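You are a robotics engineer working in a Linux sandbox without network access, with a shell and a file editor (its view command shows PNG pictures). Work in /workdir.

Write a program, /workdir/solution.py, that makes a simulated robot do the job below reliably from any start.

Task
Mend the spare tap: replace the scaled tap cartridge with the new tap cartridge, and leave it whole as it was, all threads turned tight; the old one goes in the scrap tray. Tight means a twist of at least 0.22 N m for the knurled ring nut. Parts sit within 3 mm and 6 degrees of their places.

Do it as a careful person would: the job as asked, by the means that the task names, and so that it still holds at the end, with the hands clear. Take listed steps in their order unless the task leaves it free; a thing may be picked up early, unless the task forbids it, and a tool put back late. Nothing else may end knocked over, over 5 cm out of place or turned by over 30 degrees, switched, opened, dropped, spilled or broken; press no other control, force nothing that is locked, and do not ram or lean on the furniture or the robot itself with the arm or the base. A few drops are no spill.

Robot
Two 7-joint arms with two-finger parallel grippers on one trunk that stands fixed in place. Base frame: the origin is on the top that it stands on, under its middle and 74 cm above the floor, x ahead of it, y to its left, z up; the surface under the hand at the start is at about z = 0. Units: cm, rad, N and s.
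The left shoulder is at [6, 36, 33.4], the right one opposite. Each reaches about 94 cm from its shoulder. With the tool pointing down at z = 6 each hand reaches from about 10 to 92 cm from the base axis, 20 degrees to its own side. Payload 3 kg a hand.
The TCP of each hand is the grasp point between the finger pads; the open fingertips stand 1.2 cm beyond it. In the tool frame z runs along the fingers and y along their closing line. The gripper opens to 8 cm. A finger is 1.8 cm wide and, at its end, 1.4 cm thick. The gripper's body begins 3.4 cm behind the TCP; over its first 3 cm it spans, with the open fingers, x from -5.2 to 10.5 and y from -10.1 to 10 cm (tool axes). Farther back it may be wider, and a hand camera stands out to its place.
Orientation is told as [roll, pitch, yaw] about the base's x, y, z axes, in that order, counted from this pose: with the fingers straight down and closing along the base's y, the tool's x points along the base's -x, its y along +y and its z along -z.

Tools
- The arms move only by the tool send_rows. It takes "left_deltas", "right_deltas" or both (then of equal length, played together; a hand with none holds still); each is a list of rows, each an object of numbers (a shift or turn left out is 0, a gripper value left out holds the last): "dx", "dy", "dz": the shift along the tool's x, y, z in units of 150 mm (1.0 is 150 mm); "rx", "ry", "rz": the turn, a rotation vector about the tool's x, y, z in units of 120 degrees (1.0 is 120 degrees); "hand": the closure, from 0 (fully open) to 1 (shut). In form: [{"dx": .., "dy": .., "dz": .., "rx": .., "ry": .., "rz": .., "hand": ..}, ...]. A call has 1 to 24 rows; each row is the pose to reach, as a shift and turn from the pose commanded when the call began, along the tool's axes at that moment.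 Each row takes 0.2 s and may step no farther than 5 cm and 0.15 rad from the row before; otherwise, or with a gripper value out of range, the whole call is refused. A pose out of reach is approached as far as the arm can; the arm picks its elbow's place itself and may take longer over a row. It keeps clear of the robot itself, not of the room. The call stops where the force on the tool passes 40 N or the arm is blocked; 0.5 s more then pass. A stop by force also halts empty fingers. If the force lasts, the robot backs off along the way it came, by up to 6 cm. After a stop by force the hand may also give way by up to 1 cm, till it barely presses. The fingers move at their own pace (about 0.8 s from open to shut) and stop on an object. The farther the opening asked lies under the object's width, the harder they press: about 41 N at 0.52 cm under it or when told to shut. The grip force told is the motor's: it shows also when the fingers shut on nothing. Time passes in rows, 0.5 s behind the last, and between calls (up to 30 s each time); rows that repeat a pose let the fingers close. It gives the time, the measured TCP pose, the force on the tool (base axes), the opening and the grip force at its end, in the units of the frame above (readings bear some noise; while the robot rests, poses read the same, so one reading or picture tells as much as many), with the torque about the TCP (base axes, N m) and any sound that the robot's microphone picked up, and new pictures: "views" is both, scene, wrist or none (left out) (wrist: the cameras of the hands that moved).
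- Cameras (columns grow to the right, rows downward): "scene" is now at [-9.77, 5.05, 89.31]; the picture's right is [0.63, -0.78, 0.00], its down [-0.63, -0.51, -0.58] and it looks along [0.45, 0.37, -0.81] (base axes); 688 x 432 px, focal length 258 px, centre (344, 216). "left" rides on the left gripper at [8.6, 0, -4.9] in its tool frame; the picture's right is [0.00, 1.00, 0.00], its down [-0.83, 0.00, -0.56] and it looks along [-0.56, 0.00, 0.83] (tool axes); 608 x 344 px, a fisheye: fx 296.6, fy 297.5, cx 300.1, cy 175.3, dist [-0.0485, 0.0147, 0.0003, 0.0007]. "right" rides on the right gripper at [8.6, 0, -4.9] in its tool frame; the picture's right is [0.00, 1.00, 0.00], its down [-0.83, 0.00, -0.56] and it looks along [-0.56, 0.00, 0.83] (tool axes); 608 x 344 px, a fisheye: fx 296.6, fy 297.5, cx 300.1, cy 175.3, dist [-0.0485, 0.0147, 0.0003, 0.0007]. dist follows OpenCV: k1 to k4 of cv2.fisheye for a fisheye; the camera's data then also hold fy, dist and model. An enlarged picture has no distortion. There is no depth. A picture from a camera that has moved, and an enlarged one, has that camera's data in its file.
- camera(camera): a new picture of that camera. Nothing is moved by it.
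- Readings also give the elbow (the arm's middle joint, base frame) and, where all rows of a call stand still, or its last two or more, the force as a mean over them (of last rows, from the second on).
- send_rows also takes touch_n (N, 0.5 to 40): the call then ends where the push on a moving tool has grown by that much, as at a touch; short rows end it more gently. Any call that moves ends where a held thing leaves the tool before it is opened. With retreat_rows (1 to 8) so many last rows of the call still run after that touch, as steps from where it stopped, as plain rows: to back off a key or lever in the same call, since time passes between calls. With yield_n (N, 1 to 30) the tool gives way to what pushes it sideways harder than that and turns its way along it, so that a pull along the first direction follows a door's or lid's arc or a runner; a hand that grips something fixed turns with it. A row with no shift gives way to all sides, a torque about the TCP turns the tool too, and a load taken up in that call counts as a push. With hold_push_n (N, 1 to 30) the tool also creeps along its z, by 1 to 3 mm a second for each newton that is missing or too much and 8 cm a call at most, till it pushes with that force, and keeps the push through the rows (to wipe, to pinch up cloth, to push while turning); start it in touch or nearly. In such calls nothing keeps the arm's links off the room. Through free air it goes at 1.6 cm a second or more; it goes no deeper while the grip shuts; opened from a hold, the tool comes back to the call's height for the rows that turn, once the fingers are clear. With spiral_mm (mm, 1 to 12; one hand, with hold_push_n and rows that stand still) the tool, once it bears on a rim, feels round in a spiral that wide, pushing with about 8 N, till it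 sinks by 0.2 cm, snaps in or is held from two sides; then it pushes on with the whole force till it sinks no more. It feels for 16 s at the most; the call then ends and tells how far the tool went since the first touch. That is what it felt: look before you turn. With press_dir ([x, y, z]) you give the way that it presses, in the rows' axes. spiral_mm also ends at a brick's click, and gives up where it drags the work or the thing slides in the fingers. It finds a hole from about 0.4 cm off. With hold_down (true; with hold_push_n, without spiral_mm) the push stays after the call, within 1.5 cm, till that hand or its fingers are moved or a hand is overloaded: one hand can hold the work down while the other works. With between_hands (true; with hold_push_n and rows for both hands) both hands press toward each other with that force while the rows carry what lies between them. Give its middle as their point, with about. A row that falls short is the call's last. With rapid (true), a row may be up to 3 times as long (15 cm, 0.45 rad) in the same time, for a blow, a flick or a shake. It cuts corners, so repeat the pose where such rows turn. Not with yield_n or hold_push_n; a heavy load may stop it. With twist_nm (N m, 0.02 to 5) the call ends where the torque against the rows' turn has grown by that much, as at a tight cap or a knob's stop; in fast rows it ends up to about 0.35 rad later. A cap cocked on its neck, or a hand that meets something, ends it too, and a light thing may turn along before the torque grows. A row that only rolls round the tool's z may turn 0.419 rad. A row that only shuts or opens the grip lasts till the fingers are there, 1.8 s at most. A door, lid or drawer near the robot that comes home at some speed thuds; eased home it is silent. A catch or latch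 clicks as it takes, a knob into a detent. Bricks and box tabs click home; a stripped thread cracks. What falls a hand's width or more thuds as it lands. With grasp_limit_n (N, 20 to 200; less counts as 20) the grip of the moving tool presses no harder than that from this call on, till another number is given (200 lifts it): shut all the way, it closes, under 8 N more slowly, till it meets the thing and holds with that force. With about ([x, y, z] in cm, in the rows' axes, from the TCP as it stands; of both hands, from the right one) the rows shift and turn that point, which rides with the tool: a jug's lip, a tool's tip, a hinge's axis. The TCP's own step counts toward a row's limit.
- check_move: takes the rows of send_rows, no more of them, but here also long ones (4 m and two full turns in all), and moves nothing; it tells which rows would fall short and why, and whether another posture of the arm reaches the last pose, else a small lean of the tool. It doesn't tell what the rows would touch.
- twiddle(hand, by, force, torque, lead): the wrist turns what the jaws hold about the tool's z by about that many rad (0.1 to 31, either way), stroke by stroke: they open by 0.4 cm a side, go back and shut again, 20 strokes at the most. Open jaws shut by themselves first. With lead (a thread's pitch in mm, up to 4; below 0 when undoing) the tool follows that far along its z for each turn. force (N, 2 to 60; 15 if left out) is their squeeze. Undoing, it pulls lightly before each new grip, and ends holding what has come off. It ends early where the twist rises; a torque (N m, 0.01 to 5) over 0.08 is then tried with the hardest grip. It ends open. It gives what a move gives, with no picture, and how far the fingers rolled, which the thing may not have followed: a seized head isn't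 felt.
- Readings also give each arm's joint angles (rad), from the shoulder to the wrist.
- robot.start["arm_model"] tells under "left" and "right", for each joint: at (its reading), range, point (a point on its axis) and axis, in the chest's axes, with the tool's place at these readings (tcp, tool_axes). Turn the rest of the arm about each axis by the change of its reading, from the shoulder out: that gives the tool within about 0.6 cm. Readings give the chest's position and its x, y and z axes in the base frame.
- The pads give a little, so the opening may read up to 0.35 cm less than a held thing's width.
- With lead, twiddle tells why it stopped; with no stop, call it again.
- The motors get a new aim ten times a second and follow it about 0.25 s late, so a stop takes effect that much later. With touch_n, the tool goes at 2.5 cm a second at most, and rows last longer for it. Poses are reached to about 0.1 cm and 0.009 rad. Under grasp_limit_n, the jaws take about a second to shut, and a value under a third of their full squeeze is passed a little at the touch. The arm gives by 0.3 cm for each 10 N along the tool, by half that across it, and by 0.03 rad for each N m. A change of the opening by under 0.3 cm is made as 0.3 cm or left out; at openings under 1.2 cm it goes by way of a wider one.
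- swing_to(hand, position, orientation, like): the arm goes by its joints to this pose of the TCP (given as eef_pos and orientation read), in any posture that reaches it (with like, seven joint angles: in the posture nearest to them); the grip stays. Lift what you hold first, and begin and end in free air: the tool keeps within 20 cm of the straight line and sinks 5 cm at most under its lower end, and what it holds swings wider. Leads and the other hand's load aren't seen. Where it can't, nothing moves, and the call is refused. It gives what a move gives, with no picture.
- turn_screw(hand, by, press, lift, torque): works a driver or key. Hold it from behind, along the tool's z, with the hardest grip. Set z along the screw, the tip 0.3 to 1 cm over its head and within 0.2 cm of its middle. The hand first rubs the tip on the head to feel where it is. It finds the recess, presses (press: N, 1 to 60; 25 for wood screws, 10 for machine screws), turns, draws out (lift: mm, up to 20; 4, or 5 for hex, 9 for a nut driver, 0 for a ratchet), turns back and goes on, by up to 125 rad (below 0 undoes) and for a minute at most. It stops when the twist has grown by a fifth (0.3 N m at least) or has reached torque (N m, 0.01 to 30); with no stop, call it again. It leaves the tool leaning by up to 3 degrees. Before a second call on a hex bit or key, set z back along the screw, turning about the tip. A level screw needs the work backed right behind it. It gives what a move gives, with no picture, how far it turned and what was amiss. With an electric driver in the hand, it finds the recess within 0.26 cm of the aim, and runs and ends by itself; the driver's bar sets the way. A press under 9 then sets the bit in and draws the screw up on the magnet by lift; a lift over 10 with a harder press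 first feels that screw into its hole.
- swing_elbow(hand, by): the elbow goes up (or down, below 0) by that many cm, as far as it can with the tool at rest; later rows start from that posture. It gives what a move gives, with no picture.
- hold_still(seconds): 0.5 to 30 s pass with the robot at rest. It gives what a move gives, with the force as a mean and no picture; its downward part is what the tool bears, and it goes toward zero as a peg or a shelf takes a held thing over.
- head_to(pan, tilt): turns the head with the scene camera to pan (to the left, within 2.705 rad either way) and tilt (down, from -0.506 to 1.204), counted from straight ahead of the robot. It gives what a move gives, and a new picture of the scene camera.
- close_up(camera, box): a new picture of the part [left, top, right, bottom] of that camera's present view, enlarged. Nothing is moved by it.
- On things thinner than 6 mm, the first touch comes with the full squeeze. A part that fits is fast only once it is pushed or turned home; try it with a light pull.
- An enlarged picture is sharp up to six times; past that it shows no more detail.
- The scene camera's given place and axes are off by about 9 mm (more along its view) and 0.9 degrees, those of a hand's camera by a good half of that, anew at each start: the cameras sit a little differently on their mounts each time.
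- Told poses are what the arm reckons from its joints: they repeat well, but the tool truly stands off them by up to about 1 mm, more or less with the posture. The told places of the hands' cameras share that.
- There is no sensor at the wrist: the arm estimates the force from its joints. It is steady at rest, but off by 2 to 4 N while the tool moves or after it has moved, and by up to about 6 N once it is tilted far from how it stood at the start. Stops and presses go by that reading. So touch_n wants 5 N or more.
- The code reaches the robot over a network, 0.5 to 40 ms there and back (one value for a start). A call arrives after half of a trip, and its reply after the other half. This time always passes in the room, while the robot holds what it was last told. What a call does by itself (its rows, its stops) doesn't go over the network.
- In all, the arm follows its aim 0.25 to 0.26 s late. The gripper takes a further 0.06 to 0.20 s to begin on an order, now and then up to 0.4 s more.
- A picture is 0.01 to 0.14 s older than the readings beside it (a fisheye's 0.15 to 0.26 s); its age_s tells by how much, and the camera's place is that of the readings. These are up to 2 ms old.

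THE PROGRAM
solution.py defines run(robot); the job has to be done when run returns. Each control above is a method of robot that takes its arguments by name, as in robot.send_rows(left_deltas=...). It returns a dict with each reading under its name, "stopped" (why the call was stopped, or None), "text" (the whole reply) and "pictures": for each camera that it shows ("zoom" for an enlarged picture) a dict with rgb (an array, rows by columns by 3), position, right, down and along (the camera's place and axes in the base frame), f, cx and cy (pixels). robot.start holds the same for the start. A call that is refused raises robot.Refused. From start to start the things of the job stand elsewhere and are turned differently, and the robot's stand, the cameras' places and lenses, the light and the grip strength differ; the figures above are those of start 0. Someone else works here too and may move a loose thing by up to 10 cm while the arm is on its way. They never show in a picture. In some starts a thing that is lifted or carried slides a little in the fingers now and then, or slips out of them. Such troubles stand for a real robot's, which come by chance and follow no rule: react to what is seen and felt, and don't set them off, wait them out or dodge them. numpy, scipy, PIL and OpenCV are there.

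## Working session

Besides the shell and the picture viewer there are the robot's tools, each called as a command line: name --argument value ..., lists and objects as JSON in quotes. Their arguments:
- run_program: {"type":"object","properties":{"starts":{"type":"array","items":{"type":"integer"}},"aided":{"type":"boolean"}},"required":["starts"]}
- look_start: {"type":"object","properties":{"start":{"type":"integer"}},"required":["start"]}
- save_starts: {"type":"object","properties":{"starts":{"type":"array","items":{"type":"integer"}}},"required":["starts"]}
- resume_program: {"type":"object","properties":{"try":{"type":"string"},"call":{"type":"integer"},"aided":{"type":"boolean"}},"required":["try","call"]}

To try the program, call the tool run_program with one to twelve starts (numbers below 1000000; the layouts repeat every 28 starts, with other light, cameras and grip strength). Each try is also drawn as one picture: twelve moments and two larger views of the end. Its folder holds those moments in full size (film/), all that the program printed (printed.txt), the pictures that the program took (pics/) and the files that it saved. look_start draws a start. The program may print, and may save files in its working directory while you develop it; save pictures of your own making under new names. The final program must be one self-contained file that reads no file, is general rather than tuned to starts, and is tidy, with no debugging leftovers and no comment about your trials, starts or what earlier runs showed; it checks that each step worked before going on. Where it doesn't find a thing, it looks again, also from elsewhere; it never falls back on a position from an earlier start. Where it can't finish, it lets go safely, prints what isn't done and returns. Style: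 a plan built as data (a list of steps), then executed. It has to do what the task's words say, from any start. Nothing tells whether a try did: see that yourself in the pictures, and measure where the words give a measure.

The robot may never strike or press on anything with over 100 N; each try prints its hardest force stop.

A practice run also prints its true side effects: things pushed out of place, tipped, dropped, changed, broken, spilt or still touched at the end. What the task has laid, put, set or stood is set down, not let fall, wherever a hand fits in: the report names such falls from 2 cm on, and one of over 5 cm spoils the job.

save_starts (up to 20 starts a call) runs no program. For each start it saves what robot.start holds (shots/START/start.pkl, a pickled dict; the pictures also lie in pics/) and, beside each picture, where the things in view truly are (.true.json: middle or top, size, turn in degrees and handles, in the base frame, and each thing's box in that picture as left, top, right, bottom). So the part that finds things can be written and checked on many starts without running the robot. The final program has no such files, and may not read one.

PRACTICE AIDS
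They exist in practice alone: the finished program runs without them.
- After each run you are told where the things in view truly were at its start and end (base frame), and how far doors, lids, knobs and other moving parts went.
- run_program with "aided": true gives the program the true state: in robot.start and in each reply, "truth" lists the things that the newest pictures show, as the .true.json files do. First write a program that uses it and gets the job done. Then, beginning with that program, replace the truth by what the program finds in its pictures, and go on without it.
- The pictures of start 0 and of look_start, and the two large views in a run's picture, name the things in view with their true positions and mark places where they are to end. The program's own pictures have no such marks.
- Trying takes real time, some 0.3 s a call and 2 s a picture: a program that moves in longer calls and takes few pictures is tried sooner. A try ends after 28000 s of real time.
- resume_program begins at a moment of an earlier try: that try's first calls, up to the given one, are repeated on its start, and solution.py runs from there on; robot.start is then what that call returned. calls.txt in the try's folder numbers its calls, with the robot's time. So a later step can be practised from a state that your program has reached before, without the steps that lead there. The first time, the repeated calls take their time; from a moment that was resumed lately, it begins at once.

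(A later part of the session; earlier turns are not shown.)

```bash
cd /workdir && cat src/d_room.py src/e_parts.py
```

```text
# ---------------------------------------------------------------- room for the hand

class Block:
    """An obstacle: a rounded rectangle in plan, solid from the table up to its top."""

    def __init__(self, frame, half, radius, top):
        self.back = inv(pose((*place_of(frame)[:2], 0), yaw_of(frame)))
        self.half, self.radius, self.top = np.array(half, float), radius, top

    def beside(self, points):
        over = np.abs(carry(self.back, points)[..., :2]) - self.half
        return norm(np.maximum(over, 0), axis=-1) + np.minimum(over.max(-1), 0) - self.radius

    def distance(self, points):
        side, above = self.beside(points), points[..., 2] - self.top
        return np.hypot(np.maximum(side, 0), np.maximum(above, 0)) + np.minimum(np.maximum(side, above), 0)


class Heap:
    """An obstacle known by points on it, each the top of a column that stands on the table."""

    def __init__(self, points, cell):
        cells = np.unique(np.round(points / cell), axis=0) * cell
        columns = [cells[cells[:, 2] >= drop] - drop * UP for drop in np.arange(0, cells[:, 2].max() + 0.1, 2 * cell)]
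        self.tree = cKDTree(np.unique(np.concatenate(columns), axis=0))
        self.feet = cKDTree(cells[:, :2])
        self.margin, self.top = cell / 2, cells[:, 2].max()

    def beside(self, points):
        return self.feet.query(points[..., :2])[0] - self.margin

    def distance(self, points):
        return np.minimum(self.tree.query(points, distance_upper_bound=4)[0], 4) - self.margin


def clearance(obstacles, points):
    """The least distance between points and obstacles, counted up to 3 cm."""
    return min(obstacle.distance(points[points[:, 2] < obstacle.top + 3]).min(initial=3.0) for obstacle in obstacles)


def near(goal):
    """Where a hand turns in toward a pose: it comes straight down to here, and goes on along its axis."""
    return backed(goal, 2.6)


def hover(goal):
    return raised(near(goal), 5.4)


def swept(goal, points):
    """Where a hand's points pass on its way in to a pose."""
    steps = (0, 1.3, 2.6) if tilt_of(goal) > 0.05 else (0,)
    return np.concatenate([carry(backed(goal, by), points) for by in steps])


def slab(xs, ys, z, step=1.0):
    return grid(*[np.linspace(a, b, int(np.ceil(abs(b - a) / step)) + 1) for a, b in (xs, ys)], [z])


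def plate(radius, z):
    rings = [(r * np.cos(a), r * np.sin(a), z) for r in (radius / 2, radius) for a in span(PI, 2.5 / r)[1:]]
    return np.array(rings)


HAND_BODY = np.concatenate([
    slab((-3.2, 3.2), (-10.1, 10.1), 3.4, 1.3), slab((-3.2, 3.2), (-10.1, 10.1), 6.5, 2.2),     # the gripper's body
    slab((3.2, 5.2), (-2.2, 2.2), 3.4), slab((5.2, 5.2), (-2.2, 2.2), 6.5, 2.2),                # the box on its back
    slab((-11.5, -3.2), (-2.2, 2.2), 3.6, 1.3), slab((-11.5, -7.0), (-2.2, 2.2), 7.0, 2.3),     # the camera
    plate(7.0, 11.0), plate(7.0, 15.0), plate(7.5, 19.0)])                                      # the wrist


@lru_cache(maxsize=64)
def hand_points(gap):
    """Points all over the underside of a hand."""
    inner = gap / 2
    finger = np.concatenate([slab((-0.9, 0.9), (inner, inner + 1.4), -1.2, 0.9),
                             slab((-1.0, 1.0), (inner + 1.2, inner + 2.2), 1.0),
                             slab((-1.0, 1.0), (inner + 2.2, inner + 3.2), 2.4)])
    return np.concatenate([HAND_BODY, finger, finger * [1, -1, 1]])


# ---------------------------------------------------------------- the parts

Grip = namedtuple('Grip', 'height width yaws along', defaults=[None, 0.0])      # without yaws: all round
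Grasp = namedtuple('Grasp', 'frame grip use cost')      # frame: the hand's pose in the part's frame

# What a grasp is good for: to mount a part, to stand it upright, to lay it on its side, or only to shift it.
USES = MOUNT, STAND, LAY, SHIFT = range(4)


@dataclass(eq=False)
class Part:
    name: str
    shape: Shape
    seat: np.ndarray        # its pose in the tap's frame
    entry: float            # how far it rises from there till it is clear of the tap
    grips: list             # the first serves for mounting
    tint: object = None     # a measure of its colour

    def __post_init__(self):
        self.keyed = bool(self.shape.boxes)
        self.round = Shape(self.shape.profile)
        hoops = [(r * np.cos(a), r * np.sin(a), z) for r, z in self.shape.flanks[::4, :2] for a in span(PI, 0.4)]
        self.points = np.concatenate([self.shape.creases[0][::3], hoops])
        self.height = self.points[:, 2].max()
        self.radius, length = self.shape.profile.max(0)
        self.middle = UP * length / 2
        self.rests = [pose()] + [pose((0, 0, self.radius), yaw) @ pitched(PI / 2) @ pose(-self.middle)
                                 for yaw in np.arange(16) * PI / 8]
        if length < 2 * self.radius:
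            self.rests.append(pose((0, 0, length)) @ pitched(PI))

    def limit(self, freedom):
        """A freedom of movement, without the yaw if that does not show."""
        return np.array(freedom) * [1, 1, 1, 1, 1, self.keyed]

    def among(self, screens):
        return Group([(self.shape, np.eye(4))], screens)

    def grasps(self, up, use):
        """The grasps of one use from about one direction, in which only the finger pads meet the part."""
        return [grasp for grasp in self.all_grasps(tuple(np.round(up, 2)), use == MOUNT) if grasp.use == use]

    @lru_cache(maxsize=32)
    def all_grasps(self, up, square):
        grasps = []
        for rank, grip in enumerate(self.grips[:1] if square else self.grips):
            for yaw in grip.yaws or np.arctan2(up[1], up[0]) + FINE_ROUND:
                line = pose((grip.along, 0, grip.height), yaw)
                ahead, _, above = up @ line[:3, :3]
                for lean, shallow in [(0, 0)] if square else grid(np.arctan2(ahead, above) + span(0.9, 0.1), (0, 0.6)):
                    frame = backed(line @ pitched(lean), shallow)
                    slant = np.arccos(np.clip(up @ frame[:3, 2], -1, 1))
                    if slant < SLANT and self.lies_between(frame, grip.width):
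                        use, rest = self.put_down(frame, grip.width)
                        strain = 3 * slant + 2 * tilt_of(rest @ frame) + 3 * abs(np.sin(2 * tilt_of(rest)))
                        cost = rank + strain + 2 * (shallow + self.lowest(rest))
                        grasps.append(Grasp(frame, grip, MOUNT if square else use, cost))
        return grasps

    def lowest(self, frame):
        return carry(frame, self.points)[:, 2].min()

    def lies_between(self, held, width):
        """Whether it is well between the pads of a hand at the pose `held`, and meets nothing else of the hand."""
        x, y, z = carry(inv(held), self.points).T
        between = (np.abs(x) < 1.15) & (z > -1.35)
        return (z.max() < 3.1 and np.abs(y[between]).max(initial=0) < width / 2 + 0.35
                and np.abs(y[between & (z > -0.8)]).max(initial=0) > width / 2 - 0.15)

    def put_down(self, held, width):
        """The best that a hand at the pose `held` can do with the part, as (use, its pose when it is let go).

        To lay it on its side, a hand that would meet the table first may let go a little over it.
        """
        axis, points = lean_of(held) / max(tilt_of(held), 1e-6), hand_points(width + 2)
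        tipping = np.arctan2(self.radius, self.middle[2])
        tilts = ([(STAND, tilt) for tilt in np.arange(0, 0.6 * tipping, 0.1)]
                 + [(LAY, PI / 2 + tilt) for tilt in (0, -0.15, -0.3, 0.05, 0.1)])
        for use, tilt in tilts + [(SHIFT, tilt_of(held))]:
            rest = pose(lean=-tilt * axis)
            rest = raised(rest, -self.lowest(rest))
            lift = max(0.22 - carry(rest @ held, points)[:, 2].min(), 0)
            if use == SHIFT or tilt_of(rest @ held) < SLANT and lift <= (1.8 if use == LAY else 0):
                return use, raised(rest, lift)


def box(at, half, pitch=0.0):
    return pose(at) @ pitched(pitch), half


def finger_shape(gap):
    return Shape(boxes=[box((0, side * (gap / 2 + out), z), half) for side in (1, -1) for out, z, half in
                        ((0.7, -0.15, (0.9, 0.7, 1.05)), (1.8, 1.5, (1.05, 0.8, 0.6)), (2.6, 2.9, (1.05, 0.9, 0.8)))],
                 step=0.6)


def redness(tints):
    return tints[..., 0] - tints[..., 1] - np.abs(tints[..., 1] - tints[..., 2])


def blueness(tints):
    return 1.5 * (tints[..., 2] - tints[..., 1])


def yellowness(tints):
    return tints[..., 1] - tints[..., 2]


ALL_ROUND, FINE_ROUND = np.arange(12) * PI / 6, np.arange(24) * PI / 12
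SQUARE = [0, PI / 2, PI, -PI / 2]
SLANT = 0.92        # the most that a hand leans from the vertical
DOTS = np.array([(0, -0.5, 2.6), (0, 0.5, 2.6)])        # the red and the blue dot on the handle
HUB = [(2.1, 0)] + [(2.1 * np.cos(a) ** 0.8, 1.91 + 0.7 * np.sin(a) ** 0.9) for a in np.linspace(0, PI / 2, 24)]

HANDLE = Part('handle', Shape([(0, 0)] + HUB, [box((4.96, 0, 2.58), (3.4, 0.87, 0.18), -0.16)],
                              [(dot, 0.21) for dot in DOTS] * 3),
              pose((0, 0, 13.4)), 1.6,
              [Grip(1.5, 4.17, [0, 0.3, -0.3]), Grip(1.5, 4.17), Grip(0.8, 4.17), Grip(2.7, 1.74, [0, PI], along=5.5)])
DOME = Part('dome cover', Shape([(2.1, 0), (2.37, 0), (2.37, 1.73), (1.88, 2.21), (1.04, 2.21), (1.04, 1.65),
                                 (2.1, 1.65)]),
            pose((0, 0, 11.2)), 3.8, [Grip(1.5, 4.66), Grip(0.65, 4.66)])
NUT = Part('ring nut', Shape([(1.27, 0), (1.57, 0), (1.64, 0.83), (1.86, 0.83), (1.86, 2.19), (1.81, 2.33),
                              (1.27, 2.33)]),
           pose((0, 0, 10.4)), 4.6, [Grip(1.85, 3.76), Grip(1.3, 3.76), Grip(0.8, 3.76)], yellowness)
NEW = Part('new cartridge', Shape([(0, 0), (1.75, 0), (1.75, 3.74), (1.2, 3.74), (1.2, 5.89), (1.1, 5.99), (0, 5.99)],
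                                  [box((0, 0, 7.14), (0.45, 0.45, 1.14)), box((1.81, 0, 2.09), (0.25, 0.24, 1.66))]),
           pose((0, 0, 6.6), PI / 2), 4.6,
           [Grip(7.5, 0.85, SQUARE), Grip(5.5, 2.37), Grip(8.3, 0.85, SQUARE), Grip(2.3, 3.55), Grip(0.9, 3.55)],
           blueness)
OLD = replace(NEW, name='scaled cartridge', tint=None)

BODY = Shape([(1.8, 8.6), (2.35, 8.6), (2.35, 11.2), (1.8, 11.2)])
BASE = Shape([(0, 2), (2.35, 2), (2.35, 8.6), (0, 8.6)], [box((0, 0, 1), (5.5, 4.5, 1))], step=0.3)
SPOUT = Shape(boxes=[box((8.4, 0, 7.4), (6.3, 1.1, 1.1), -0.2)], step=0.6)
TAP_TOP = 15.0                      # of the cartridge's stem
THREAD, PITCH = 0.45, 0.15          # the ring nut's travel, and its share for each turn
TIGHT = 0.22                        # N m
BASE_HALF = (5.5, 4.5)
TRAY_HALF, TRAY_FLOOR = np.array([6.75, 5.0]), 0.4

RESTING = (0.5, 0.5, 0.03, 0, 0, 0.1)           # how a part that was put down may differ from a guess
FALLEN = (0.5, 0.5, 0.4, 0.15, 0.15, 0.15)      # one that fell
HELD = (0.25, 0.25, 0.3, 0.02, 0.03, 0.04)      # and one in the fingers
```

```bash
cd /workdir && cat src/b_hand.py src/f_find.py
```

```text
# ---------------------------------------------------------------- the hands

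class Link:
    """The robot with its newest readings."""

    def __init__(self, robot):
        self.robot = robot
        self.reading = robot.start
        self.heard = ''

    def call(self, name, **arguments):
        try:
            reply = getattr(self.robot, name)(**arguments)
        except self.robot.Refused as refusal:
            raise Setback(f'{name} was refused: {refusal}') from None
        if 'left_eef_pos' in reply:
            self.reading = reply
        self.heard += ' '.join(re.findall(r'heard: .*', reply['text']))
        return reply


class Hand:
    """One arm, moved in base-frame poses. `aim` follows the pose that it was last told."""

    FLIP = np.array([-1.0, 1.0, -1.0])      # between the hand's frame and the tool's axes
    CAMERA = np.array([[0, 0.8268, 0.5625, -8.6], [1, 0, 0, 0], [0, 0.5625, -0.8268, 4.9], [0, 0, 0, 1]])
    UPPER_ARM, FOREARM = 32.7, 39.3

    def __init__(self, link, side):
        self.link, self.side = link, side
        start = link.robot.start
        model = start['arm_model'][side]
        self.shoulder = np.add(model['point'][0], start['chest position'])[:2]
        self.shoulder_height = model['point'][1][2] + start['chest position'][2]
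        self.wrist_range = np.array(model['range'][6])
        self.stroke = self.wrist_range + [0.45, -0.45]
        self.sense = 1 if side == 'left' else -1        # wrist angle gained for each rad of yaw
        self.lens = start['pictures'][side]
        self.mount = np.eye(4)                          # the camera's offset from its told place
        self.calibrated = False
        first = View(self.lens)
        self.cast = np.median(first.shade[first.clear > 0], 0)
        self.rested = None                              # the reading after the last pause
        self.part, self.width = None, 0.0               # what it holds, and how wide that is
        self.load = self.gripped = None                 # the part's pose in the hand: now, and when it was taken
        self.offset = np.zeros(3)                       # from the told TCP to the pictures' frame
        miss, along = first.eye - place_of(self.pose @ self.CAMERA), first.frame[:3, 2]
        self.camera = self.CAMERA @ pose(UP * miss[2] / along[2])       # it may sit farther along its view
        self.offset = first.eye - place_of(self.pose @ self.camera)
        self.aim = self.pose

    def read(self, name):
        return np.array(self.link.reading[f'{self.side}_{name}'], float)

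    @property
    def pose(self):
        frame = pose(self.read('eef_pos') + self.offset)
        frame[:3, :3] = Rotation.from_euler('xyz', self.read('orientation')).as_matrix()
        return frame

    @property
    def gap(self):
        return float(self.read('finger_gap'))

    @property
    def wrist(self):
        return self.read('joint angles')[6]

    def bearing(self, frame):
        """Direction from the shoulder to the wrist when the hand has this pose."""
        x, y = carry(frame, [0, 0, 20.7])[:2] - self.shoulder
        return np.arctan2(y, x)

    def wrist_at(self, goal):
        """The wrist angle to expect at a pose, taken the way round that suits the joint's range."""
        turn = yaw_of(goal) - self.bearing(goal) - yaw_of(self.aim) + self.bearing(self.aim)
        middle = self.wrist_range.mean()
        return middle + wrap(self.wrist + self.sense * turn - middle)

    def wrist_room(self, goal):
        angle = self.wrist_at(goal)
        return min(angle - self.wrist_range[0], self.wrist_range[1] - angle)

    def turn_to(self, goal):
        return abs(self.wrist_at(goal) - self.wrist)

    def route(self, goals, step=4.0, turn_step=0.125, start=None):
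        """Poses along straight lines through the goals."""
        poses, start = [], self.aim if start is None else start
        for goal in goals:
            turn = (self.sense * (self.wrist_at(goal) - self.wrist_at(start))
                    + self.bearing(goal) - self.bearing(start))
            shift, lean = place_of(goal) - place_of(start), lean_of(goal) - lean_of(start)
            count = max(1, int(np.ceil(max(norm(shift) / step, np.hypot(turn, norm(lean)) / turn_step))))
            poses += [pose(place_of(start) + part * shift, yaw_of(start) + part * turn, lean_of(start) + part * lean)
                      for part in np.arange(1, count + 1) / count]
            start = goal
        return poses

    def raise_elbow(self):
        """Bring an elbow that has drifted aside, toward the walls, back over the arm."""
        x, y = self.read('elbow')[:2] - self.shoulder
        bearing = self.bearing(self.aim)
        if abs(y * np.cos(bearing) - x * np.sin(bearing)) > 8 and tilt_of(self.aim) < 0.6:
            self.link.call('swing_elbow', hand=self.side, by=15)

    def swing(self, goal, posture):
        """Go to a pose by the joints, ending near a posture."""
        angles = Rotation.from_matrix(goal[:3, :3]).as_euler('xyz')
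        self.link.call('swing_to', hand=self.side, position=(place_of(goal) - self.offset).tolist(),
                       orientation=angles.tolist(), like=list(posture))
        self.aim = self.pose

    def rows(self, poses):
        rows, turn = [], np.zeros(3)
        for frame in poses:
            change = inv(self.aim) @ frame
            least = Rotation.from_matrix(change[:3, :3]).as_rotvec()
            whole = 2 * PI * least / max(norm(least), 1e-9)
            turn = min((least, least - whole, least + whole), key=lambda other: norm(other - turn))
            values = np.r_[place_of(change) * self.FLIP / 15, turn * self.FLIP / np.radians(120)]
            rows.append(dict(zip(('dx', 'dy', 'dz', 'rx', 'ry', 'rz'), map(float, values))))
        return rows

    def arm_at(self, goal):
        """How far the arm is stretched at a pose (1: straight), and how far its wrist is bent down."""
        wrist = carry(goal, [0, 0, 20.7]) - [*self.shoulder, self.shoulder_height]
        level = wrist - goal[:3, 2] * (wrist @ goal[:3, 2])
        wrist -= 8.8 * level / norm(level)
        length, out = norm(wrist), wrist[:2] / norm(wrist[:2])
        at_wrist = np.arccos(min((length ** 2 + self.FOREARM ** 2 - self.UPPER_ARM ** 2) / (2 * length * self.FOREARM), 1))
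        forearm_slope = np.arcsin(wrist[2] / length) - at_wrist - 0.2
        return length / (self.FOREARM + self.UPPER_ARM), forearm_slope - np.arctan2(-goal[2, 2], -goal[:2, 2] @ out)

    def suits(self, *goals):
        """A quick guess whether poses are within the arm's length and the wrist's range."""
        for goal in goals:
            stretch, bend = self.arm_at(goal)
            if self.wrist_room(goal) < 0.3 or not 0.29 < stretch < 0.985 or bend < 0.15:
                return False
        return True

    @property
    def folded(self):
        """Whether shoulder or wrist has turned over, after which the arm reaches less and swings wider."""
        upper_twist, _, lower_twist, bend = self.read('joint angles')[2:6]
        return abs(upper_twist) > 1.55 or abs(lower_twist) > 2.0 or bend < 0

    def reaches(self, *goals):
        rows = self.rows(self.route(goals, 60.0, 0.8))
        reply = self.link.call('check_move', **{self.side + '_deltas': rows})
        return 'every row is in reach' in reply['text']

    def play(self, poses, closure=None, **options):
        """Run through the poses. The reply gains 'short': whether the hand ended off its way."""
        for first in range(0, len(poses), 24):
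            batch = poses[first:first + 24]
            rows = self.rows(batch)
            if closure is not None:
                rows = [dict(row, hand=float(closure)) for row in rows]
            reply = self.link.call('send_rows', **{self.side + '_deltas': rows}, **options)
            short = bool(reply['stopped']) or 'out of reach' in reply['text']
            self.aim = self.pose if short or 'hold_push_n' in options else batch[-1]
            if short:
                break
        if self.part and not self.grips():
            raise Setback(f'the {self.part.name} left the fingers')
        return dict(reply, short=short)

    def move(self, *goals, step=4.0, **options):
        """A move that is meant to touch nothing."""
        reply = self.play(self.route(goals, step), **options)
        if reply['short']:
            raise Setback(f"the {self.side} hand was held up: {reply['stopped'] or 'out of reach'}")

    def rise_to(self, height):
        self.play(self.route([raised(self.aim, max(height - place_of(self.aim)[2], 0))]))

    def settle(self, goal):
        """Make up for what a free hand is still off its goal."""
        self.aim = self.pose
        if norm(place_of(goal) - place_of(self.aim)) > 0.05:
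            self.move(goal, step=1.0)

    def feel(self, goal, force, step):
        """Go toward a pose until something is touched; tells whether it was."""
        return bool(self.play(self.route([goal], step), touch_n=force)['stopped'])

    def press(self, force, **options):
        return self.play([self.aim] * 4, hold_push_n=force, **options)

    def roll(self, angle, rise=0.0, step=0.4, **options):
        """Turn about the hand's own axis, anticlockwise from above."""
        count = max(1, int(np.ceil(abs(angle) / step)))
        parts = np.arange(1, count + 1) / count
        return self.play([self.aim @ pose((0, 0, rise * part), angle * part) for part in parts], **options)

    def open(self, gap=8.0):
        self.part = None
        if abs(self.gap - gap) > 0.25:
            self.play([self.aim], closure=np.clip(1 - gap / 8, 0, 1))
        if norm(place_of(self.pose) - place_of(self.aim)) > 0.15:
            self.aim = self.pose

    def shut(self, force=200):
        self.play([self.aim], closure=1, grasp_limit_n=force)

    def holds(self, part, load):
        self.part, self.load, self.gripped = part, load, load

    def grips(self):
        return abs(self.gap - self.width) < 0.45

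    def points(self, wider=0.0):
        """Points on the hand and on what it holds."""
        load = [carry(self.load, self.part.points)] if self.part else []
        return np.concatenate([hand_points(self.gap + wider)] + load)

    def picture(self, name, **arguments):
        """A view taken at rest."""
        if self.link.reading is not self.rested:
            self.rested = self.link.call('hold_still', seconds=0.5)
        picture = next(iter(self.link.call(name, camera=self.side, **arguments)['pictures'].values()))
        screens = [(finger_shape(self.gap), self.pose)]
        if self.part:
            screens.append((self.part.shape, self.pose @ self.load))
        return View(picture, self.mount, screens, self.cast)

    def view(self):
        return self.picture('camera')

    def zoom(self, point, radius):
        """An enlarged view of a ball round a point."""
        eye = View(self.lens)
        eye.frame = self.pose @ self.camera @ self.mount
        height, width = self.lens['rgb'].shape[:2]
        half = int(np.clip(eye.f * radius / norm(point - place_of(eye.frame)), 50, height // 2 - 1))
        u, v = np.clip(eye.project(point), half, [width - half, height - half]).astype(int).tolist()
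        return self.picture('close_up', box=[u - half, v - half, u + half, v + half])


# ---------------------------------------------------------------- finding things

SEEN = 0.19         # the least score of a fit that is believed


class Plan:
    """A square level patch, sampled in cells: what a picture shows there."""

    def __init__(self, centre, reach, cell):
        self.centre, self.ticks = np.array(centre, float), span(reach, cell)
        self.cell = self.ticks[1] - self.ticks[0]
        self.points = (grid(self.ticks, self.ticks, [0]) + centre).reshape(len(self.ticks), -1, 3)

    def of(self, view, image):
        return sample(image, view.project(self.points))

    def peaks(self, values, apart, count):
        """The highest local maxima, as (value, point)."""
        top = np.argwhere((values >= cv2.dilate(values, disc(apart / self.cell))) & (values > 0))
        top = sorted(map(tuple, top), key=lambda cell: -values[cell])[:count]
        return [(values[cell], self.points[cell]) for cell in top]


def find_dots(view, centre, reach):
    """Where the handle's red and blue dot lie on a level patch, or None."""
    plan = Plan(centre, reach, 0.03)
    red, green, blue = np.moveaxis(plan.of(view, view.shade), 2, 0)
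    ring = disc(15) - np.pad(disc(12), 3)
    spots = []
    for tint in (red - green, blue - red):
        tint = blur(tint, 1.0)
        spots.append([])
        for strength, point in plan.peaks(blur(tint, 2.0) - cv2.dilate(tint, ring) - 0.05, 0.4, 8):
            off = norm(plan.points - point, axis=2)
            edge = (np.median(tint[off < 0.13]) + np.median(tint[(off > 0.35) & (off < 0.45)])) / 2
            spots[-1].append((strength, plan.points[(off < 0.4) & (tint > edge)].mean(0)))
    pairs = [(a * b, one, other) for a, one in spots[0] for b, other in spots[1] if abs(norm(one - other) - 1) < 0.2]
    best = max(pairs, key=lambda pair: pair[0], default=(0,))
    return np.array(best[1:]) if best[0] > 0.02 else None


def pose_from_dots(red, blue):
    across = blue - red
    return pose((red + blue) / 2 - [0, 0, DOTS[0, 2]], np.arctan2(-across[0], across[1]))


def solve_mount(sightings, points):
    """The camera's offset from its told place, from level points seen in several views.

    sightings: (view, pixels of the points); points: a first guess, with the right heights.
    Gives the offset, the points and the misfit in cm.
    """
    def unpack(values):
        return nudge(values[:6]), np.c_[values[6:].reshape(-1, 2), points[:, 2]]

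    def misses(values):
        mount, places = unpack(values)
        errors = [values[:6] / [0.6, 0.6, 0.9, 0.009, 0.009, 0.009]]
        for view, pixels in sightings:
            view.frame = view.told @ mount
            errors.append((view.project(places) - pixels).ravel() / view.scale_at(places[0]) / 0.012)
        return np.concatenate(errors)

    best = least_squares(misses, np.r_[np.zeros(6), points[:, :2].ravel()]).x
    return (*unpack(best), 0.012 * np.sqrt(np.mean(misses(best)[6:] ** 2)))


def relief(views):
    """Points on whatever stands on the table, from the agreement of the first view with two close to it."""
    first = views[0]
    ahead = first.frame[:3, 2]
    plan, wide = (Plan(first.eye - ahead * first.eye[2] / ahead[2], reach, 0.25) for reach in (38, 48))
    layers = [np.dstack([wide.of(view, view.detail), wide.of(view, view.clear)]) for view in views]
    heights, scores = np.arange(-1.2, 24, 0.4), []
    for height in heights:
        cuts = []
        for view, layer in zip(views, layers):
            near, grow = 1 - height / first.eye[2], view.eye[2] / (view.eye[2] - height)
            corner = view.eye + (first.eye + (plan.points[0, 0] - first.eye) * near - view.eye) * grow
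            row, column, _ = (corner - wide.points[0, 0]) / wide.cell
            warp = np.array([[near * grow, 0, column], [0, near * grow, row]])
            cuts.append(cv2.warpAffine(layer, warp, plan.points.shape[:2], flags=cv2.WARP_INVERSE_MAP + 1))
        power = [blur(cut[..., 0] ** 2, 3) + 1e-4 for cut in cuts]
        scores.append(np.min([blur(cuts[i][..., 0] * cuts[i - 1][..., 0], 3) / np.sqrt(power[i] * power[i - 1])
                              * cuts[i][..., 1] for i in range(len(cuts))], 0))
    scores = np.array(scores)
    height, best = heights[scores.argmax(0)].astype(np.float32), scores.max(0)
    rival = np.where(np.abs(heights[:, None, None] - height) > 2.1, scores, 0).max(0)
    sure = (best > 0.75) & (best > rival + 0.06) & (height > 1.3) & (np.abs(cuts[0][..., 0]) > 0.025)
    sure &= np.abs(cv2.medianBlur(height, 5) - height) < 0.7
    points = first.eye + (plan.points[sure] - first.eye) * (1 - height[sure, None] / first.eye[2])
    close, around = (cKDTree(points).query_ball_point(points, radius, return_length=True) for radius in (1, 3))
    return points[(close > 8) & (around > 4 * points[:, 2])]


def scan(views, shape, turn, plan, width):
    """For each cell of a plan, how well the views show a shape that is turned so and shifted there."""
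    places = plan.points.reshape(-1, 3)
    scores = np.zeros(len(places))
    for view in views:
        tiles = np.round((places - plan.centre) @ [1, 1j, 0] / (0.3 * norm(view.eye - plan.centre)))
        for tile in np.unique(tiles):
            here = places[tiles == tile]
            frame = pose(here.mean(0)) @ turn
            points, tangents = shape.outline(view, frame, 70)
            if len(points):
                field = view.edges(max(round(width * view.scale_at(place_of(frame))), 1))
                pixels = view.project(carry(turn, points) + here[:, None])
                agree = response(field, pixels, trace(view, frame, points, tangents)[1])
                scores[tiles == tile] += agree.sum(1) / (len(points) + 10)
    return (scores / len(views)).reshape(plan.points.shape[:2])


def find_tray(views, centre, reach):
    """The pose of the red tray, or None."""
    plan = Plan(centre * [1, 1, 0] + [0, 0, 1.4], reach + 9, 0.25)
    votes = [plan.of(view, (np.clip((redness(view.shade) - 0.2) * 5, 0, 1) - 0.4) * view.clear) for view in views]
    votes = np.sum(votes, 0) / np.maximum(np.sum([plan.of(view, view.clear) for view in views], 0), 1)
    window, best = Plan((0, 0, 0), 10, 0.25).points, (0.2, None)
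    for yaw in np.arange(0, PI, 0.05):
        beside = Block(pose(yaw=yaw), TRAY_HALF, 0, 0).beside(window)
        kernel = np.float32(beside < 0) - np.float32((beside >= 0) & (beside < 1.2))
        for score, point in plan.peaks(cv2.filter2D(votes, -1, kernel / np.sum(beside < 0)), 5, 1):
            best = max(best, (score, pose(point * [1, 1, 0], yaw)), key=lambda pair: pair[0])
    return best[1]


def find_turn(views, part, frame):
    """The yaw of a standing part at which its key or lever shows best."""
    marks = Group([(Shape(boxes=[(at, half) for at, _, half in part.shape.boxes]), np.eye(4))], [(part.round, frame)])

    def evidence(turned):
        total = 0
        for view in views:
            field = view.edges(max(round(0.1 * view.scale_at(place_of(frame))), 1))
            total += np.sum(response(field, *trace(view, turned, *marks.outline(view, turned))) - 0.12)
        return total

    return max((frame @ pose(yaw=yaw) for yaw in np.arange(0, 2 * PI, 0.09)), key=evidence)


def colour_match(views, part, points):
    """From 0.1 to 1: how well the colour round the points is that of the part."""
    if part.tint is None:
        return np.ones(points.shape[:-1])
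    found = []
    for view in views:
        scale = view.scale_at(points.reshape(-1, 3).mean(0))
        near = cv2.dilate(blur(part.tint(view.tints), max(0.1 * scale, 1)), np.ones((int(3 * scale),) * 2, np.uint8))
        found.append(sample(near, view.project(points)))
    return np.clip((np.sort(found, 0)[len(found) // 2:].mean(0) - 0.25) / 0.45, 0.1, 1)


def fit_part(views, part, guess, freedom, screens):
    """A part's pose from a rough guess, whose turn about the part's axis may be wrong, as (score, pose)."""
    def fit(shape, start):
        return refine(views, Group([(shape, np.eye(4))], screens), start, freedom, pose(carry(start, part.middle)))

    views = [view for view in views if view.shows(view.project(carry(guess, part.points))).mean() > 0.7]
    if not views:
        return 0.0, guess
    fits = [fit(part.shape, guess)]
    if part.keyed:
        frame, score = fit(part.round, guess)
        if score > 0.12:
            fits.append(fit(part.shape, find_turn(views, part, frame)))
    frame, score = max(fits, key=lambda each: each[1])
    return score * colour_match(views, part, carry(frame, [part.middle]))[0] ** 0.5, frame


def guess_part(views, room, part, centre, reach, rests):
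    """Rough poses at which a part may rest near a point, the likeliest first."""
    cell = np.clip(reach / 15, 0.15, 0.3)
    plan = Plan(centre * [1, 1, 0], reach, cell)
    plan.points[..., 2] = room.ground(plan.points)
    middles = plan.points + 1.5 * UP
    vacant = np.min([thing.distance(middles) for thing in room.obstacles(part, tray=False)], 0) > 0.9
    weight = colour_match(views, part, middles) * vacant
    guesses = [(score, pose(place) @ rest) for rest in rests for score, place
               in plan.peaks(scan(views, part.round, rest, plan, 0.6 * cell) * weight, min(reach / 5, 2), 4)]
    return [frame for _, frame in sorted(guesses, key=lambda guess: -guess[0])]


def best_fit(fits):
    """The pose with the best score, or None if that is too poor to be believed."""
    return max([(SEEN, None), *fits], key=lambda fit: fit[0])[1]
```

```bash
cd /workdir && sed -n 1,440p src/g_job.py
```

```text
# ---------------------------------------------------------------- what is known of the table

class Room:
    def __init__(self, hands):
        self.tap = self.tray = self.plan = self.bare = None
        self.mounted = [OLD, NUT, DOME, HANDLE]
        self.loose = {}                                 # the poses of the parts that are about on the table
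        self.last = {}                                  # where each part was for certain: a search begins there
        self.misses = []                                # (part, pose) where a part was not found after all
        self.snags = []                                 # hand poses at which the present part was not got
        self.clutter = []                               # what else stands about
        self.robot = [Block(pose((*centre, 0)), (0, 0), radius - thinner, top)      # the arms' feet and the head's post
                      for centre, radius in [(hand.shoulder, 9.0) for hand in hands] + [((-5, 0), 6.5)]
                      for thinner, top in ((0, 7.0), (2.3, 30.0))]

    def places(self):
        return {**{part: self.tap @ part.seat for part in self.mounted}, **self.loose}

    def solids(self, without=None):
        """The (shape, pose) of all that may hide a part."""
        return ([(shape, self.tap) for shape in (BODY, BASE, SPOUT)]
                + [(part.shape, frame) for part, frame in self.places().items() if part is not without])

    def stack(self):
        """The top of the tap, as it stands now."""
        return Group([(BODY, np.eye(4))] + [(part.shape, part.seat) for part in self.mounted], [(SPOUT, self.tap)])

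    def obstacles(self, without=None, tray=True):
        tap = [Block(self.tap, BASE_HALF, 0, 2.1), Block(self.tap, (1.1, 6.8), 0, 0.9),
               Block(self.tap, (0, 0), 2.4, 11.2), Heap(carry(self.tap, SPOUT.creases[0]), 0.25)]
        parts = [Heap(carry(frame, part.points), 0.25) for part, frame in self.places().items() if part is not without]
        if tray and self.tray is not None:
            parts += [Block(self.tray @ pose((*side * axis * TRAY_HALF, 0)), (1 - axis) * TRAY_HALF, 0.3, 2.3)
                      for axis in np.eye(2) for side in (1, -1)]
        return tap + self.robot + self.clutter + parts

    def in_tray(self, points, margin=0.0):
        return self.tray is not None and Block(self.tray, TRAY_HALF, 0, 0).beside(points) < -margin

    def miss(self, part):
        self.misses.append((part, self.loose.pop(part)))

    def missed(self, part, frame):
        return sum(other is part and apart(place, frame) < 1.5 for other, place in self.misses)

    @contextmanager
    def trying(self, goal):
        """Remember a hand's pose as a snag if it is not reached, or gives no grip."""
        try:
            yield
        except Setback:
            self.snags.append(goal)
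            raise

    def snagged(self, goal):
        return sum(apart(goal, snag) < 2.5 and np.trace(goal[:3, :3].T @ snag[:3, :3]) > 2.75 for snag in self.snags)

    def renew_tray(self, views):
        corners = carry(self.tray, grid(*[(-half, half) for half in TRAY_HALF], [0]))
        whole = [view for view in views if view.shows(view.project(corners)).all()]
        tray = find_tray(whole, place_of(self.tray), 12) if whole else None
        if tray is not None:
            self.tray = tray

    def scrapped(self, part):
        return part in self.loose and self.in_tray(carry(self.loose[part], part.middle), 1.5)

    def ground(self, points):
        """The height of what a part would rest on."""
        return np.where(Block(self.tap, BASE_HALF, 0, 0).beside(points) < 0, 2.0, TRAY_FLOOR * self.in_tray(points))

    def chart(self, triples):
        """Note where the table is bare, and what else stands about."""
        self.plan = plan = Plan(place_of(self.tap), 36, 0.5)
        busy = [plan.of(view, blur(np.abs(view.detail), 1.5)) + 1 - plan.of(view, view.clear)
                for triple in triples for view in triple]
        bare = (np.min(busy, 0) < 0.018) & np.logical_not(self.in_tray(plan.points))
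        self.bare = cv2.distanceTransform(np.uint8(bare), cv2.DIST_L2, 5) * plan.cell
        points = np.concatenate([relief(triple) for triple in triples])
        points = points[np.min([thing.beside(points) for thing in self.obstacles()], 0) > 2.0]
        footed = sample(self.bare, (points - plan.points[0, 0])[:, 1::-1] / plan.cell) < 2.5
        footed &= points[:, 2] < 13
        if footed.any():        # what floats over the bare table, far from all else, is a false match
            for _ in range(3):
                footed = cKDTree(points[footed]).query(points)[0] < 4
            self.clutter = [Heap(points[footed], 0.5)]

    def way(self, hand, *goals):
        """The lowest way through goals that keeps the hand and its load clear of everything."""
        obstacles, points, way = self.obstacles(), hand.points(), []
        for start, goal in zip((hand.aim, *goals), goals):
            low, high = sorted((place_of(start)[2], place_of(goal)[2]))
            for level in np.arange(low, max(high, 44) + 1.5, 1.5):
                up, over = (raised(end, max(level - place_of(end)[2], 0)) for end in (start, goal))
                poses = [up] + hand.route([over], 2.0, 0.2, start=up)
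                if all(clearance(obstacles, carry(frame, points)) > 1.8 for frame in poses):
                    break
            way += [frame for frame, end in ((up, start), (over, goal)) if level > place_of(end)[2]] + [goal]
        return way


# ---------------------------------------------------------------- getting about

class Mover:
    REST = {'left': pose((30, 66, 50)), 'right': pose((50, -10, 42), 0.4)}
    OPEN = {'left': (38, 42, 26), 'right': (36, 6, 26)}         # where a hand can turn without meeting the other arm
    UPRIGHT = (0, 0, 0, 2.0, 0, 1.3, 0)                         # the usual posture of an arm
    TUCKED = (0.42, -0.97, -0.78, 2.12, -0.63, 1.78, -0.3)      # the left arm, with its shoulder out of the way

    def __init__(self, robot):
        self.link = Link(robot)
        self.hands = self.right, self.left = Hand(self.link, 'right'), Hand(self.link, 'left')
        self.room = Room(self.hands)
        self.setbacks = 0                               # in the present step
        self.dice = np.random.default_rng(0)

    def other(self, hand):
        return self.left if hand is self.right else self.right

    def ranked(self, options):
        """Options (cost, ...) with the cheapest first; after a setback the order is shaken, to try something else."""
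        return sorted(options, key=lambda option: option[0] + self.dice.normal(0, 0.25 * min(self.setbacks, 5)))

    def find_way(self, hand, goal, *further):
        """A way to a goal that the arm can follow, and go on from through further poses; or None."""
        if hand.suits(goal, *further):
            for goals in ([goal], [pose(self.OPEN[hand.side], yaw_of(goal)), goal]):
                way = self.room.way(hand, *goals)
                if hand.reaches(*way, *further):
                    return way
        return None

    def travel(self, hand, goal):
        hand.raise_elbow()
        way = None if hand.folded else self.find_way(hand, goal)
        if way is None:
            hand.rise_to(36)
            hand.swing(self.REST[hand.side], self.UPRIGHT)
            way = self.find_way(hand, goal)
        if way is None:
            raise Setback(f'the {hand.side} hand finds no way')
        hand.move(*way)

    def withdraw(self, hand):
        rest = self.REST[hand.side]
        if apart(hand.aim, rest) > 1:
            self.travel(hand, rest)
            if hand is self.left:
                hand.swing(rest, self.TUCKED)

    def vantages(self, hand, point, distance):
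        """Move the hand's camera to one place after another from which it sees a point, past what the hand holds."""
        taken, sightline = [], np.array([0.55, 0, 0.85]) if hand.part else UP
        while True:
            obstacles, options = self.room.obstacles(), []
            for yaw, pitch in grid(ALL_ROUND, (0.0, 0.3)):
                goal = pose(point, yaw) @ pitched(pitch)
                goal = goal @ pose(-carry(hand.camera, distance * sightline))
                fresh = all(abs(wrap(yaw - other)) > 1.2 for other in taken)
                if fresh and hand.suits(goal) and clearance(obstacles, carry(goal, hand.points())) > 2:
                    sight = np.linspace(point, place_of(goal @ hand.camera), 16)[3:]
                    hidden = max(1.5 - clearance(obstacles, sight), 0)
                    cramped = 15 * max(0.42 - hand.arm_at(goal)[0], 0)
                    options.append((0.3 * hand.turn_to(goal) + abs(pitch - 0.2) + hidden + cramped, goal))
            goal = next((goal for _, goal in self.ranked(options)[:10] if self.find_way(hand, goal)), None)
            if goal is None:
                return
            self.travel(hand, goal)
            taken.append(yaw_of(goal))
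            yield goal


# ---------------------------------------------------------------- looking

class Looker(Mover):
    def survey(self):
        """Find the tap, the tray, the new cartridge and all that is in the way."""
        room, hand = self.room, self.right
        for each in self.hands:
            each.open()
            each.rise_to(43)
        self.left.swing(self.REST['left'], self.TUCKED)
        triples = [self.overview(24, 7, 0, 0.3)]
        for station in ((24, 27, 0, 0.3), (33, 20, 0.5, 0.5), (20, 18, 0, 0.1)):
            triples.append(self.overview(*station))
            if self.find_tap(triples[-2][:2] + triples[-1]):
                break
        else:
            raise Setback('the tap was not found')
        self.calibrate_on_dots()
        triples.append(self.overview(32, 44, 4.1, 0.55))
        views = [view for triple in triples for view in triple]
        for view in views:
            view.frame = view.told @ hand.mount
        room.tray = find_tray(views, place_of(room.tap), 35)
        found = best_fit(fit_part(views[::2], NEW, guess, RESTING, room.solids())
                         for guess in guess_part(views[::2], room, NEW, place_of(room.tap), 36, NEW.rests[:1]))
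        room.last[NEW] = place_of(room.tap if found is None else found)
        if found is not None:
            room.loose[NEW] = found
        room.chart(triples)
        if room.tray is None:
            self.search_tray(hand, place_of(room.tap), 35)
        if found is None:
            self.search(NEW)

    def overview(self, x, y, yaw, pitch):
        """Three views from high up, a few cm apart."""
        hand, views = self.right, []
        for dx, dy in ((0, -6.5), (5, -3), (0, 0)):
            eye = pose((x + dx, y + dy, 46), yaw) @ pitched(pitch)
            hand.raise_elbow()
            hand.move(eye @ pose(-place_of(hand.camera)))
            views.append(hand.view())
        return views[::-1]

    def find_tap(self, views):
        plan = Plan((36, 22, 0), 28, 0.5)
        column = Shape([(0, 2), (2.35, 2), (2.35, 13), (1.9, 13.4)] + [(radius, 13.4 + z) for radius, z in HUB])
        for _, foot in plan.peaks(scan(views, column, np.eye(4), plan, 0.3), 3, 5):
            top = foot + carry(HANDLE.seat, DOTS.mean(0))
            dots = find_dots(self.right.zoom(top, 6), top, 3)
            if dots is not None:
                self.room.tap = pose_from_dots(*dots) @ inv(HANDLE.seat)
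                return True
        return False

    def calibrate_on_dots(self):
        """Learn how the right camera sits, from the handle's dots seen from several sides."""
        room, hand = self.room, self.right
        dots = carry(room.tap @ HANDLE.seat, DOTS)
        top, views, sightings = dots.mean(0), [], []
        for aside, height, yaw in ((0, 12, 0), (-3, 5, 0), (0, 6, PI / 2), (-3, 5, PI), (0, 12, PI),
                                   (0, 8, 2.4), (-3, 12, PI / 2), (0, 8, 0.8), (0, 8, -0.5)):
            hand.move(pose(top + [0, aside, height], yaw))
            views.append(hand.zoom(top, 0.7 * height))
            seen = find_dots(views[-1], top, 3)
            if seen is not None:
                sightings.append((views[-1], views[-1].project(seen)))
            if len(sightings) == 5:
                break
        hand.mount, dots, misfit = solve_mount(sightings, dots)
        if len(sightings) < 4 or misfit > 0.05:
            raise Setback("the handle's dots were not seen well from all sides")
        hand.calibrated = True
        for view in views:
            view.frame = view.told @ hand.mount
        room.tap = pose_from_dots(*dots) @ inv(HANDLE.seat)
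        whole = Group([(BASE, np.eye(4)), (BODY, np.eye(4)), (DOME.shape, DOME.seat)],
                      [(SPOUT, room.tap), (HANDLE.shape, room.tap @ HANDLE.seat)])
        room.tap = refine(views, whole, room.tap, (0.3, 0.3, 0, 0, 0, 0.05))[0]
        hand.move(pose(top + 13 * UP, yaw_of(hand.aim)))

    def calibrate_on_tap(self, hand):
        """Learn how a camera sits, from its view of the tap, whose place is known."""
        room = self.room
        whole = Group(room.stack().members + [(BASE, np.eye(4))], [(SPOUT, room.tap)])
        for _ in self.vantages(hand, carry(room.tap, 9 * UP), 23):
            view = hand.zoom(carry(room.tap, 9 * UP), 9)
            plan = Plan(place_of(room.tap), 2, 0.2)
            foot = plan.points.reshape(-1, 3)[scan([view], whole, pose(yaw=yaw_of(room.tap)), plan, 0.2).argmax()]
            seen, score = refine([view], whole, pose(foot, yaw_of(room.tap)), (0.6, 0.6, 0.9, 0.009, 0.009, 0.009),
                                 view.frame, reach=0.45)
            if score > SEEN:
                hand.mount, hand.calibrated = inv(view.told) @ room.tap @ inv(seen) @ view.frame, True
                return
        raise Setback(f'the {hand.side} camera did not find the tap')

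    def engage(self, hand):
        """Give the table to one hand."""
        self.withdraw(self.other(hand))
        if not hand.calibrated:
            self.calibrate_on_tap(hand)

    def sight_tap(self, hand):
        """Renew the tap's axis from where the hand is."""
        room = self.room
        view = hand.zoom(carry(room.tap, 13 * UP), 3.8)
        frame, score = refine([view], room.stack(), room.tap, (0.15, 0.15, 0, 0, 0, 0), reach=0.15)
        if score > SEEN and apart(frame, room.tap) < 0.3:
            room.tap = frame

    def sight_part(self, hand, part):
        """The pose of a loose part, seen from where the hand is; None if it is no longer near its place."""
        room, known = self.room, self.room.loose[part]
        middle = carry(known, part.middle)
        views, solids = [hand.zoom(middle, 6.5 if part.keyed else 4.5)], room.solids(part)
        rest = pose(-middle * [1, 1, 0] - room.ground(middle) * UP) @ known
        guesses = [known] + guess_part(views, room, part, middle, 2.5, [rest])
        return best_fit(fit_part(views, part, guess, RESTING, solids) for guess in guesses)

    def locate(self, hand, part):
        """Renew a loose part's pose, by a search if need be."""
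        room, frame = self.room, self.sight_part(hand, part)
        if frame is None:
            room.miss(part)
            self.search(part)
        else:
            room.loose[part] = frame

    def inspect(self, part):
        """Look at a loose part from close by."""
        for hand in self.hands:
            self.engage(hand)
            for _ in self.vantages(hand, carry(self.room.loose[part], part.middle), 21):
                return self.locate(hand, part)

    def search(self, part):
        """Look for a lost part from several sides, near its last place at first and then farther off."""
        room = self.room
        for shift in ((0, 0), (-14, 0), (0, -18), (0, 18), (-14, -18), (-14, 18), (14, 0), (-14, -36), (4, -36)):
            centre, views = room.last[part] * [1, 1, 0] + [*shift, 4], []
            for hand in self.hands:
                if len(views) < 2 and hand.arm_at(pose(centre))[0] < 1.15:
                    self.engage(hand)
                    views += [hand.zoom(centre, 17) for _ in islice(self.vantages(hand, centre, 31), 3 - len(views))]
            frame = self.find_fallen(views, part, centre) if views else None
            if frame is not None:
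                room.loose[part] = frame
                return
        raise Failure(f'the {part.name} was not found')

    def find_fallen(self, views, part, centre):
        """A part may stand, lie, be upside down, or have dropped onto the tap."""
        room = self.room
        room.renew_tray(views)
        for view in views:
            view.discount(room.solids())
        guesses = guess_part(views, room, part, centre, 13, part.rests)[:10]
        guesses += [raised(room.tap, height) for height in np.arange(part.seat[2, 3], TAP_TOP + 0.4, 0.7)]
        fits = [fit_part(views, part, guess, FALLEN, room.solids(part)) for guess in guesses]
        frame = best_fit((score - 0.04 - 0.06 * room.missed(part, frame), frame) for score, frame in fits)
        if frame is not None and tilt_of(frame) < 0.12 and abs(frame[2, 3] - room.ground(place_of(frame))) < 0.35:
            frame = pose((*place_of(frame)[:2], room.ground(place_of(frame))), yaw_of(frame))
        return frame

    def search_tray(self, hand, centre, reach):
        views = [hand.view() for _ in islice(self.vantages(hand, centre * [1, 1, 0], 34), 3)]
        tray = find_tray(views, centre, reach) if views else None
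        if tray is None:
            raise Setback('the scrap tray was not found')
        self.room.tray = tray

    def sight_load(self, hand):
        """Renew the pose of a part in the fingers, where it may have slid. If it does not show, look higher up."""
        part = hand.part
        for rise in (0, 8):
            if rise:
                hand.move(raised(hand.aim, rise), step=1.0, touch_n=20)
            frame, view = hand.pose, hand.zoom(carry(hand.pose @ hand.load, UP * part.height / 2), 4.2)
            view.screens = view.screens[:1]
            slid = [pose(by * frame[2, :3] * [-1, 0, -1]) for by in (0, 0.4, 0.8, 1.2, 1.6, -0.4)]
            askew = [pose((x, 0, z), lean=(0, pitch))
                     for x, z, pitch in grid(span(0.6, 0.6), (0, -0.6, -1.2), span(0.25, 0.25))]
            for changes in (slid, askew):
                seen = best_fit(refine([view], part.shape, frame @ change @ hand.gripped, HELD, frame)[::-1]
                                for change in changes)
                if seen is not None:
                    hand.load = inv(frame) @ seen
                    return
        raise Misheld(f'the {part.name} does not sit in the fingers as it should')


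# ---------------------------------------------------------------- picking up and setting down

class Handler(Looker):
    def leeway(self, hand, goal, width, obstacles):
        """The room that an open hand has at a pose and on its way in; 0 where it cannot be."""
        points = hand_points(width + 1.6)
        if carry(goal, points)[:, 2].min() < 0.2 + self.room.ground(place_of(goal)) or not hand.suits(goal):
            return 0.0
        return clearance(obstacles, swept(goal, points))

    def grasps(self, hand, part, up, use):
        """A part's grasps of one use; those for mounting must also suit the hand over the tap."""
        seat = self.room.tap @ part.seat
        return [grasp for grasp in part.grasps(up, use)
                if use != MOUNT or not part.keyed or hand.suits(seat @ grasp.frame)]

    def choose_grasp(self, hand, part, use):
        """The best grasp of one use within the hand's reach, or None. Where there may be one, the hand is engaged."""
        room, options = self.room, []
        frame = room.places()[part]
        obstacles = room.robot + room.clutter if part in room.mounted else room.obstacles(part)
        for grasp in self.grasps(hand, part, frame[2, :3], use):
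            goal = frame @ grasp.frame
            space = self.leeway(hand, goal, grasp.grip.width, obstacles)
            if space > 0.2 and (part in room.mounted or room.snagged(goal) < 2):
                sight = np.linspace(carry(frame, part.middle), place_of(near(goal) @ hand.camera), 12)[3:]
                doubt = max(1.2 - clearance(obstacles, sight), 0) + room.snagged(goal)
                options.append((grasp.cost + 0.15 * hand.turn_to(goal) - min(space, 2) + 2 * doubt, grasp))
        for _, grasp in self.ranked(options)[:60]:
            self.engage(hand)
            goal = frame @ grasp.frame
            if self.find_way(hand, hover(goal), near(goal), goal, raised(goal, 5)):
                return grasp
        return None

    def approach(self, hand, part, use):
        """Hover over a part, following it if it is moved. Gives the grasp, or None if this hand has none."""
        room = self.room
        for _ in range(4):
            grasp, frame = self.choose_grasp(hand, part, use), room.places()[part]
            if grasp is None:
                return None
            with room.trying(frame @ grasp.frame):
                self.travel(hand, hover(frame @ grasp.frame))
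            there = hand.aim
            if part in room.mounted:
                self.sight_tap(hand)
            else:
                self.locate(hand, part)
            change = inv(frame) @ room.places()[part]
            if hand.aim is there and norm(place_of(change)) < 0.5 and tilt_of(change) < 0.15:
                if grasp.grip.yaws is None:
                    return grasp._replace(frame=pose(yaw=-yaw_of(change)) @ grasp.frame)
                if abs(yaw_of(change)) < 0.15:
                    return grasp
        raise Setback(f'the {part.name} does not stay in one place')

    def grip(self, hand, part, grasp):
        """Go down from the hover, with a last look on the way, and shut the fingers. Gives the part's pose."""
        room = self.room
        frame = room.places()[part]
        goal = raised(frame @ grasp.frame, THREAD if part is NUT and part in room.mounted else 0)
        hand.width = grasp.grip.width
        hand.open(hand.width + 1.6)
        hand.settle(hover(goal))
        hand.move(near(goal), step=1.0, touch_n=9)
        if part in room.loose:
            seen = self.sight_part(hand, part)
            if seen is None or apart(seen, frame) > 1.0:
                raise Setback(f'the {part.name} has been moved')
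            shift = pose(place_of(seen) - place_of(frame))
            frame, goal = shift @ frame, shift @ goal
        hand.settle(near(goal))
        hand.move(goal, step=0.4, touch_n=9)
        hand.shut()
```

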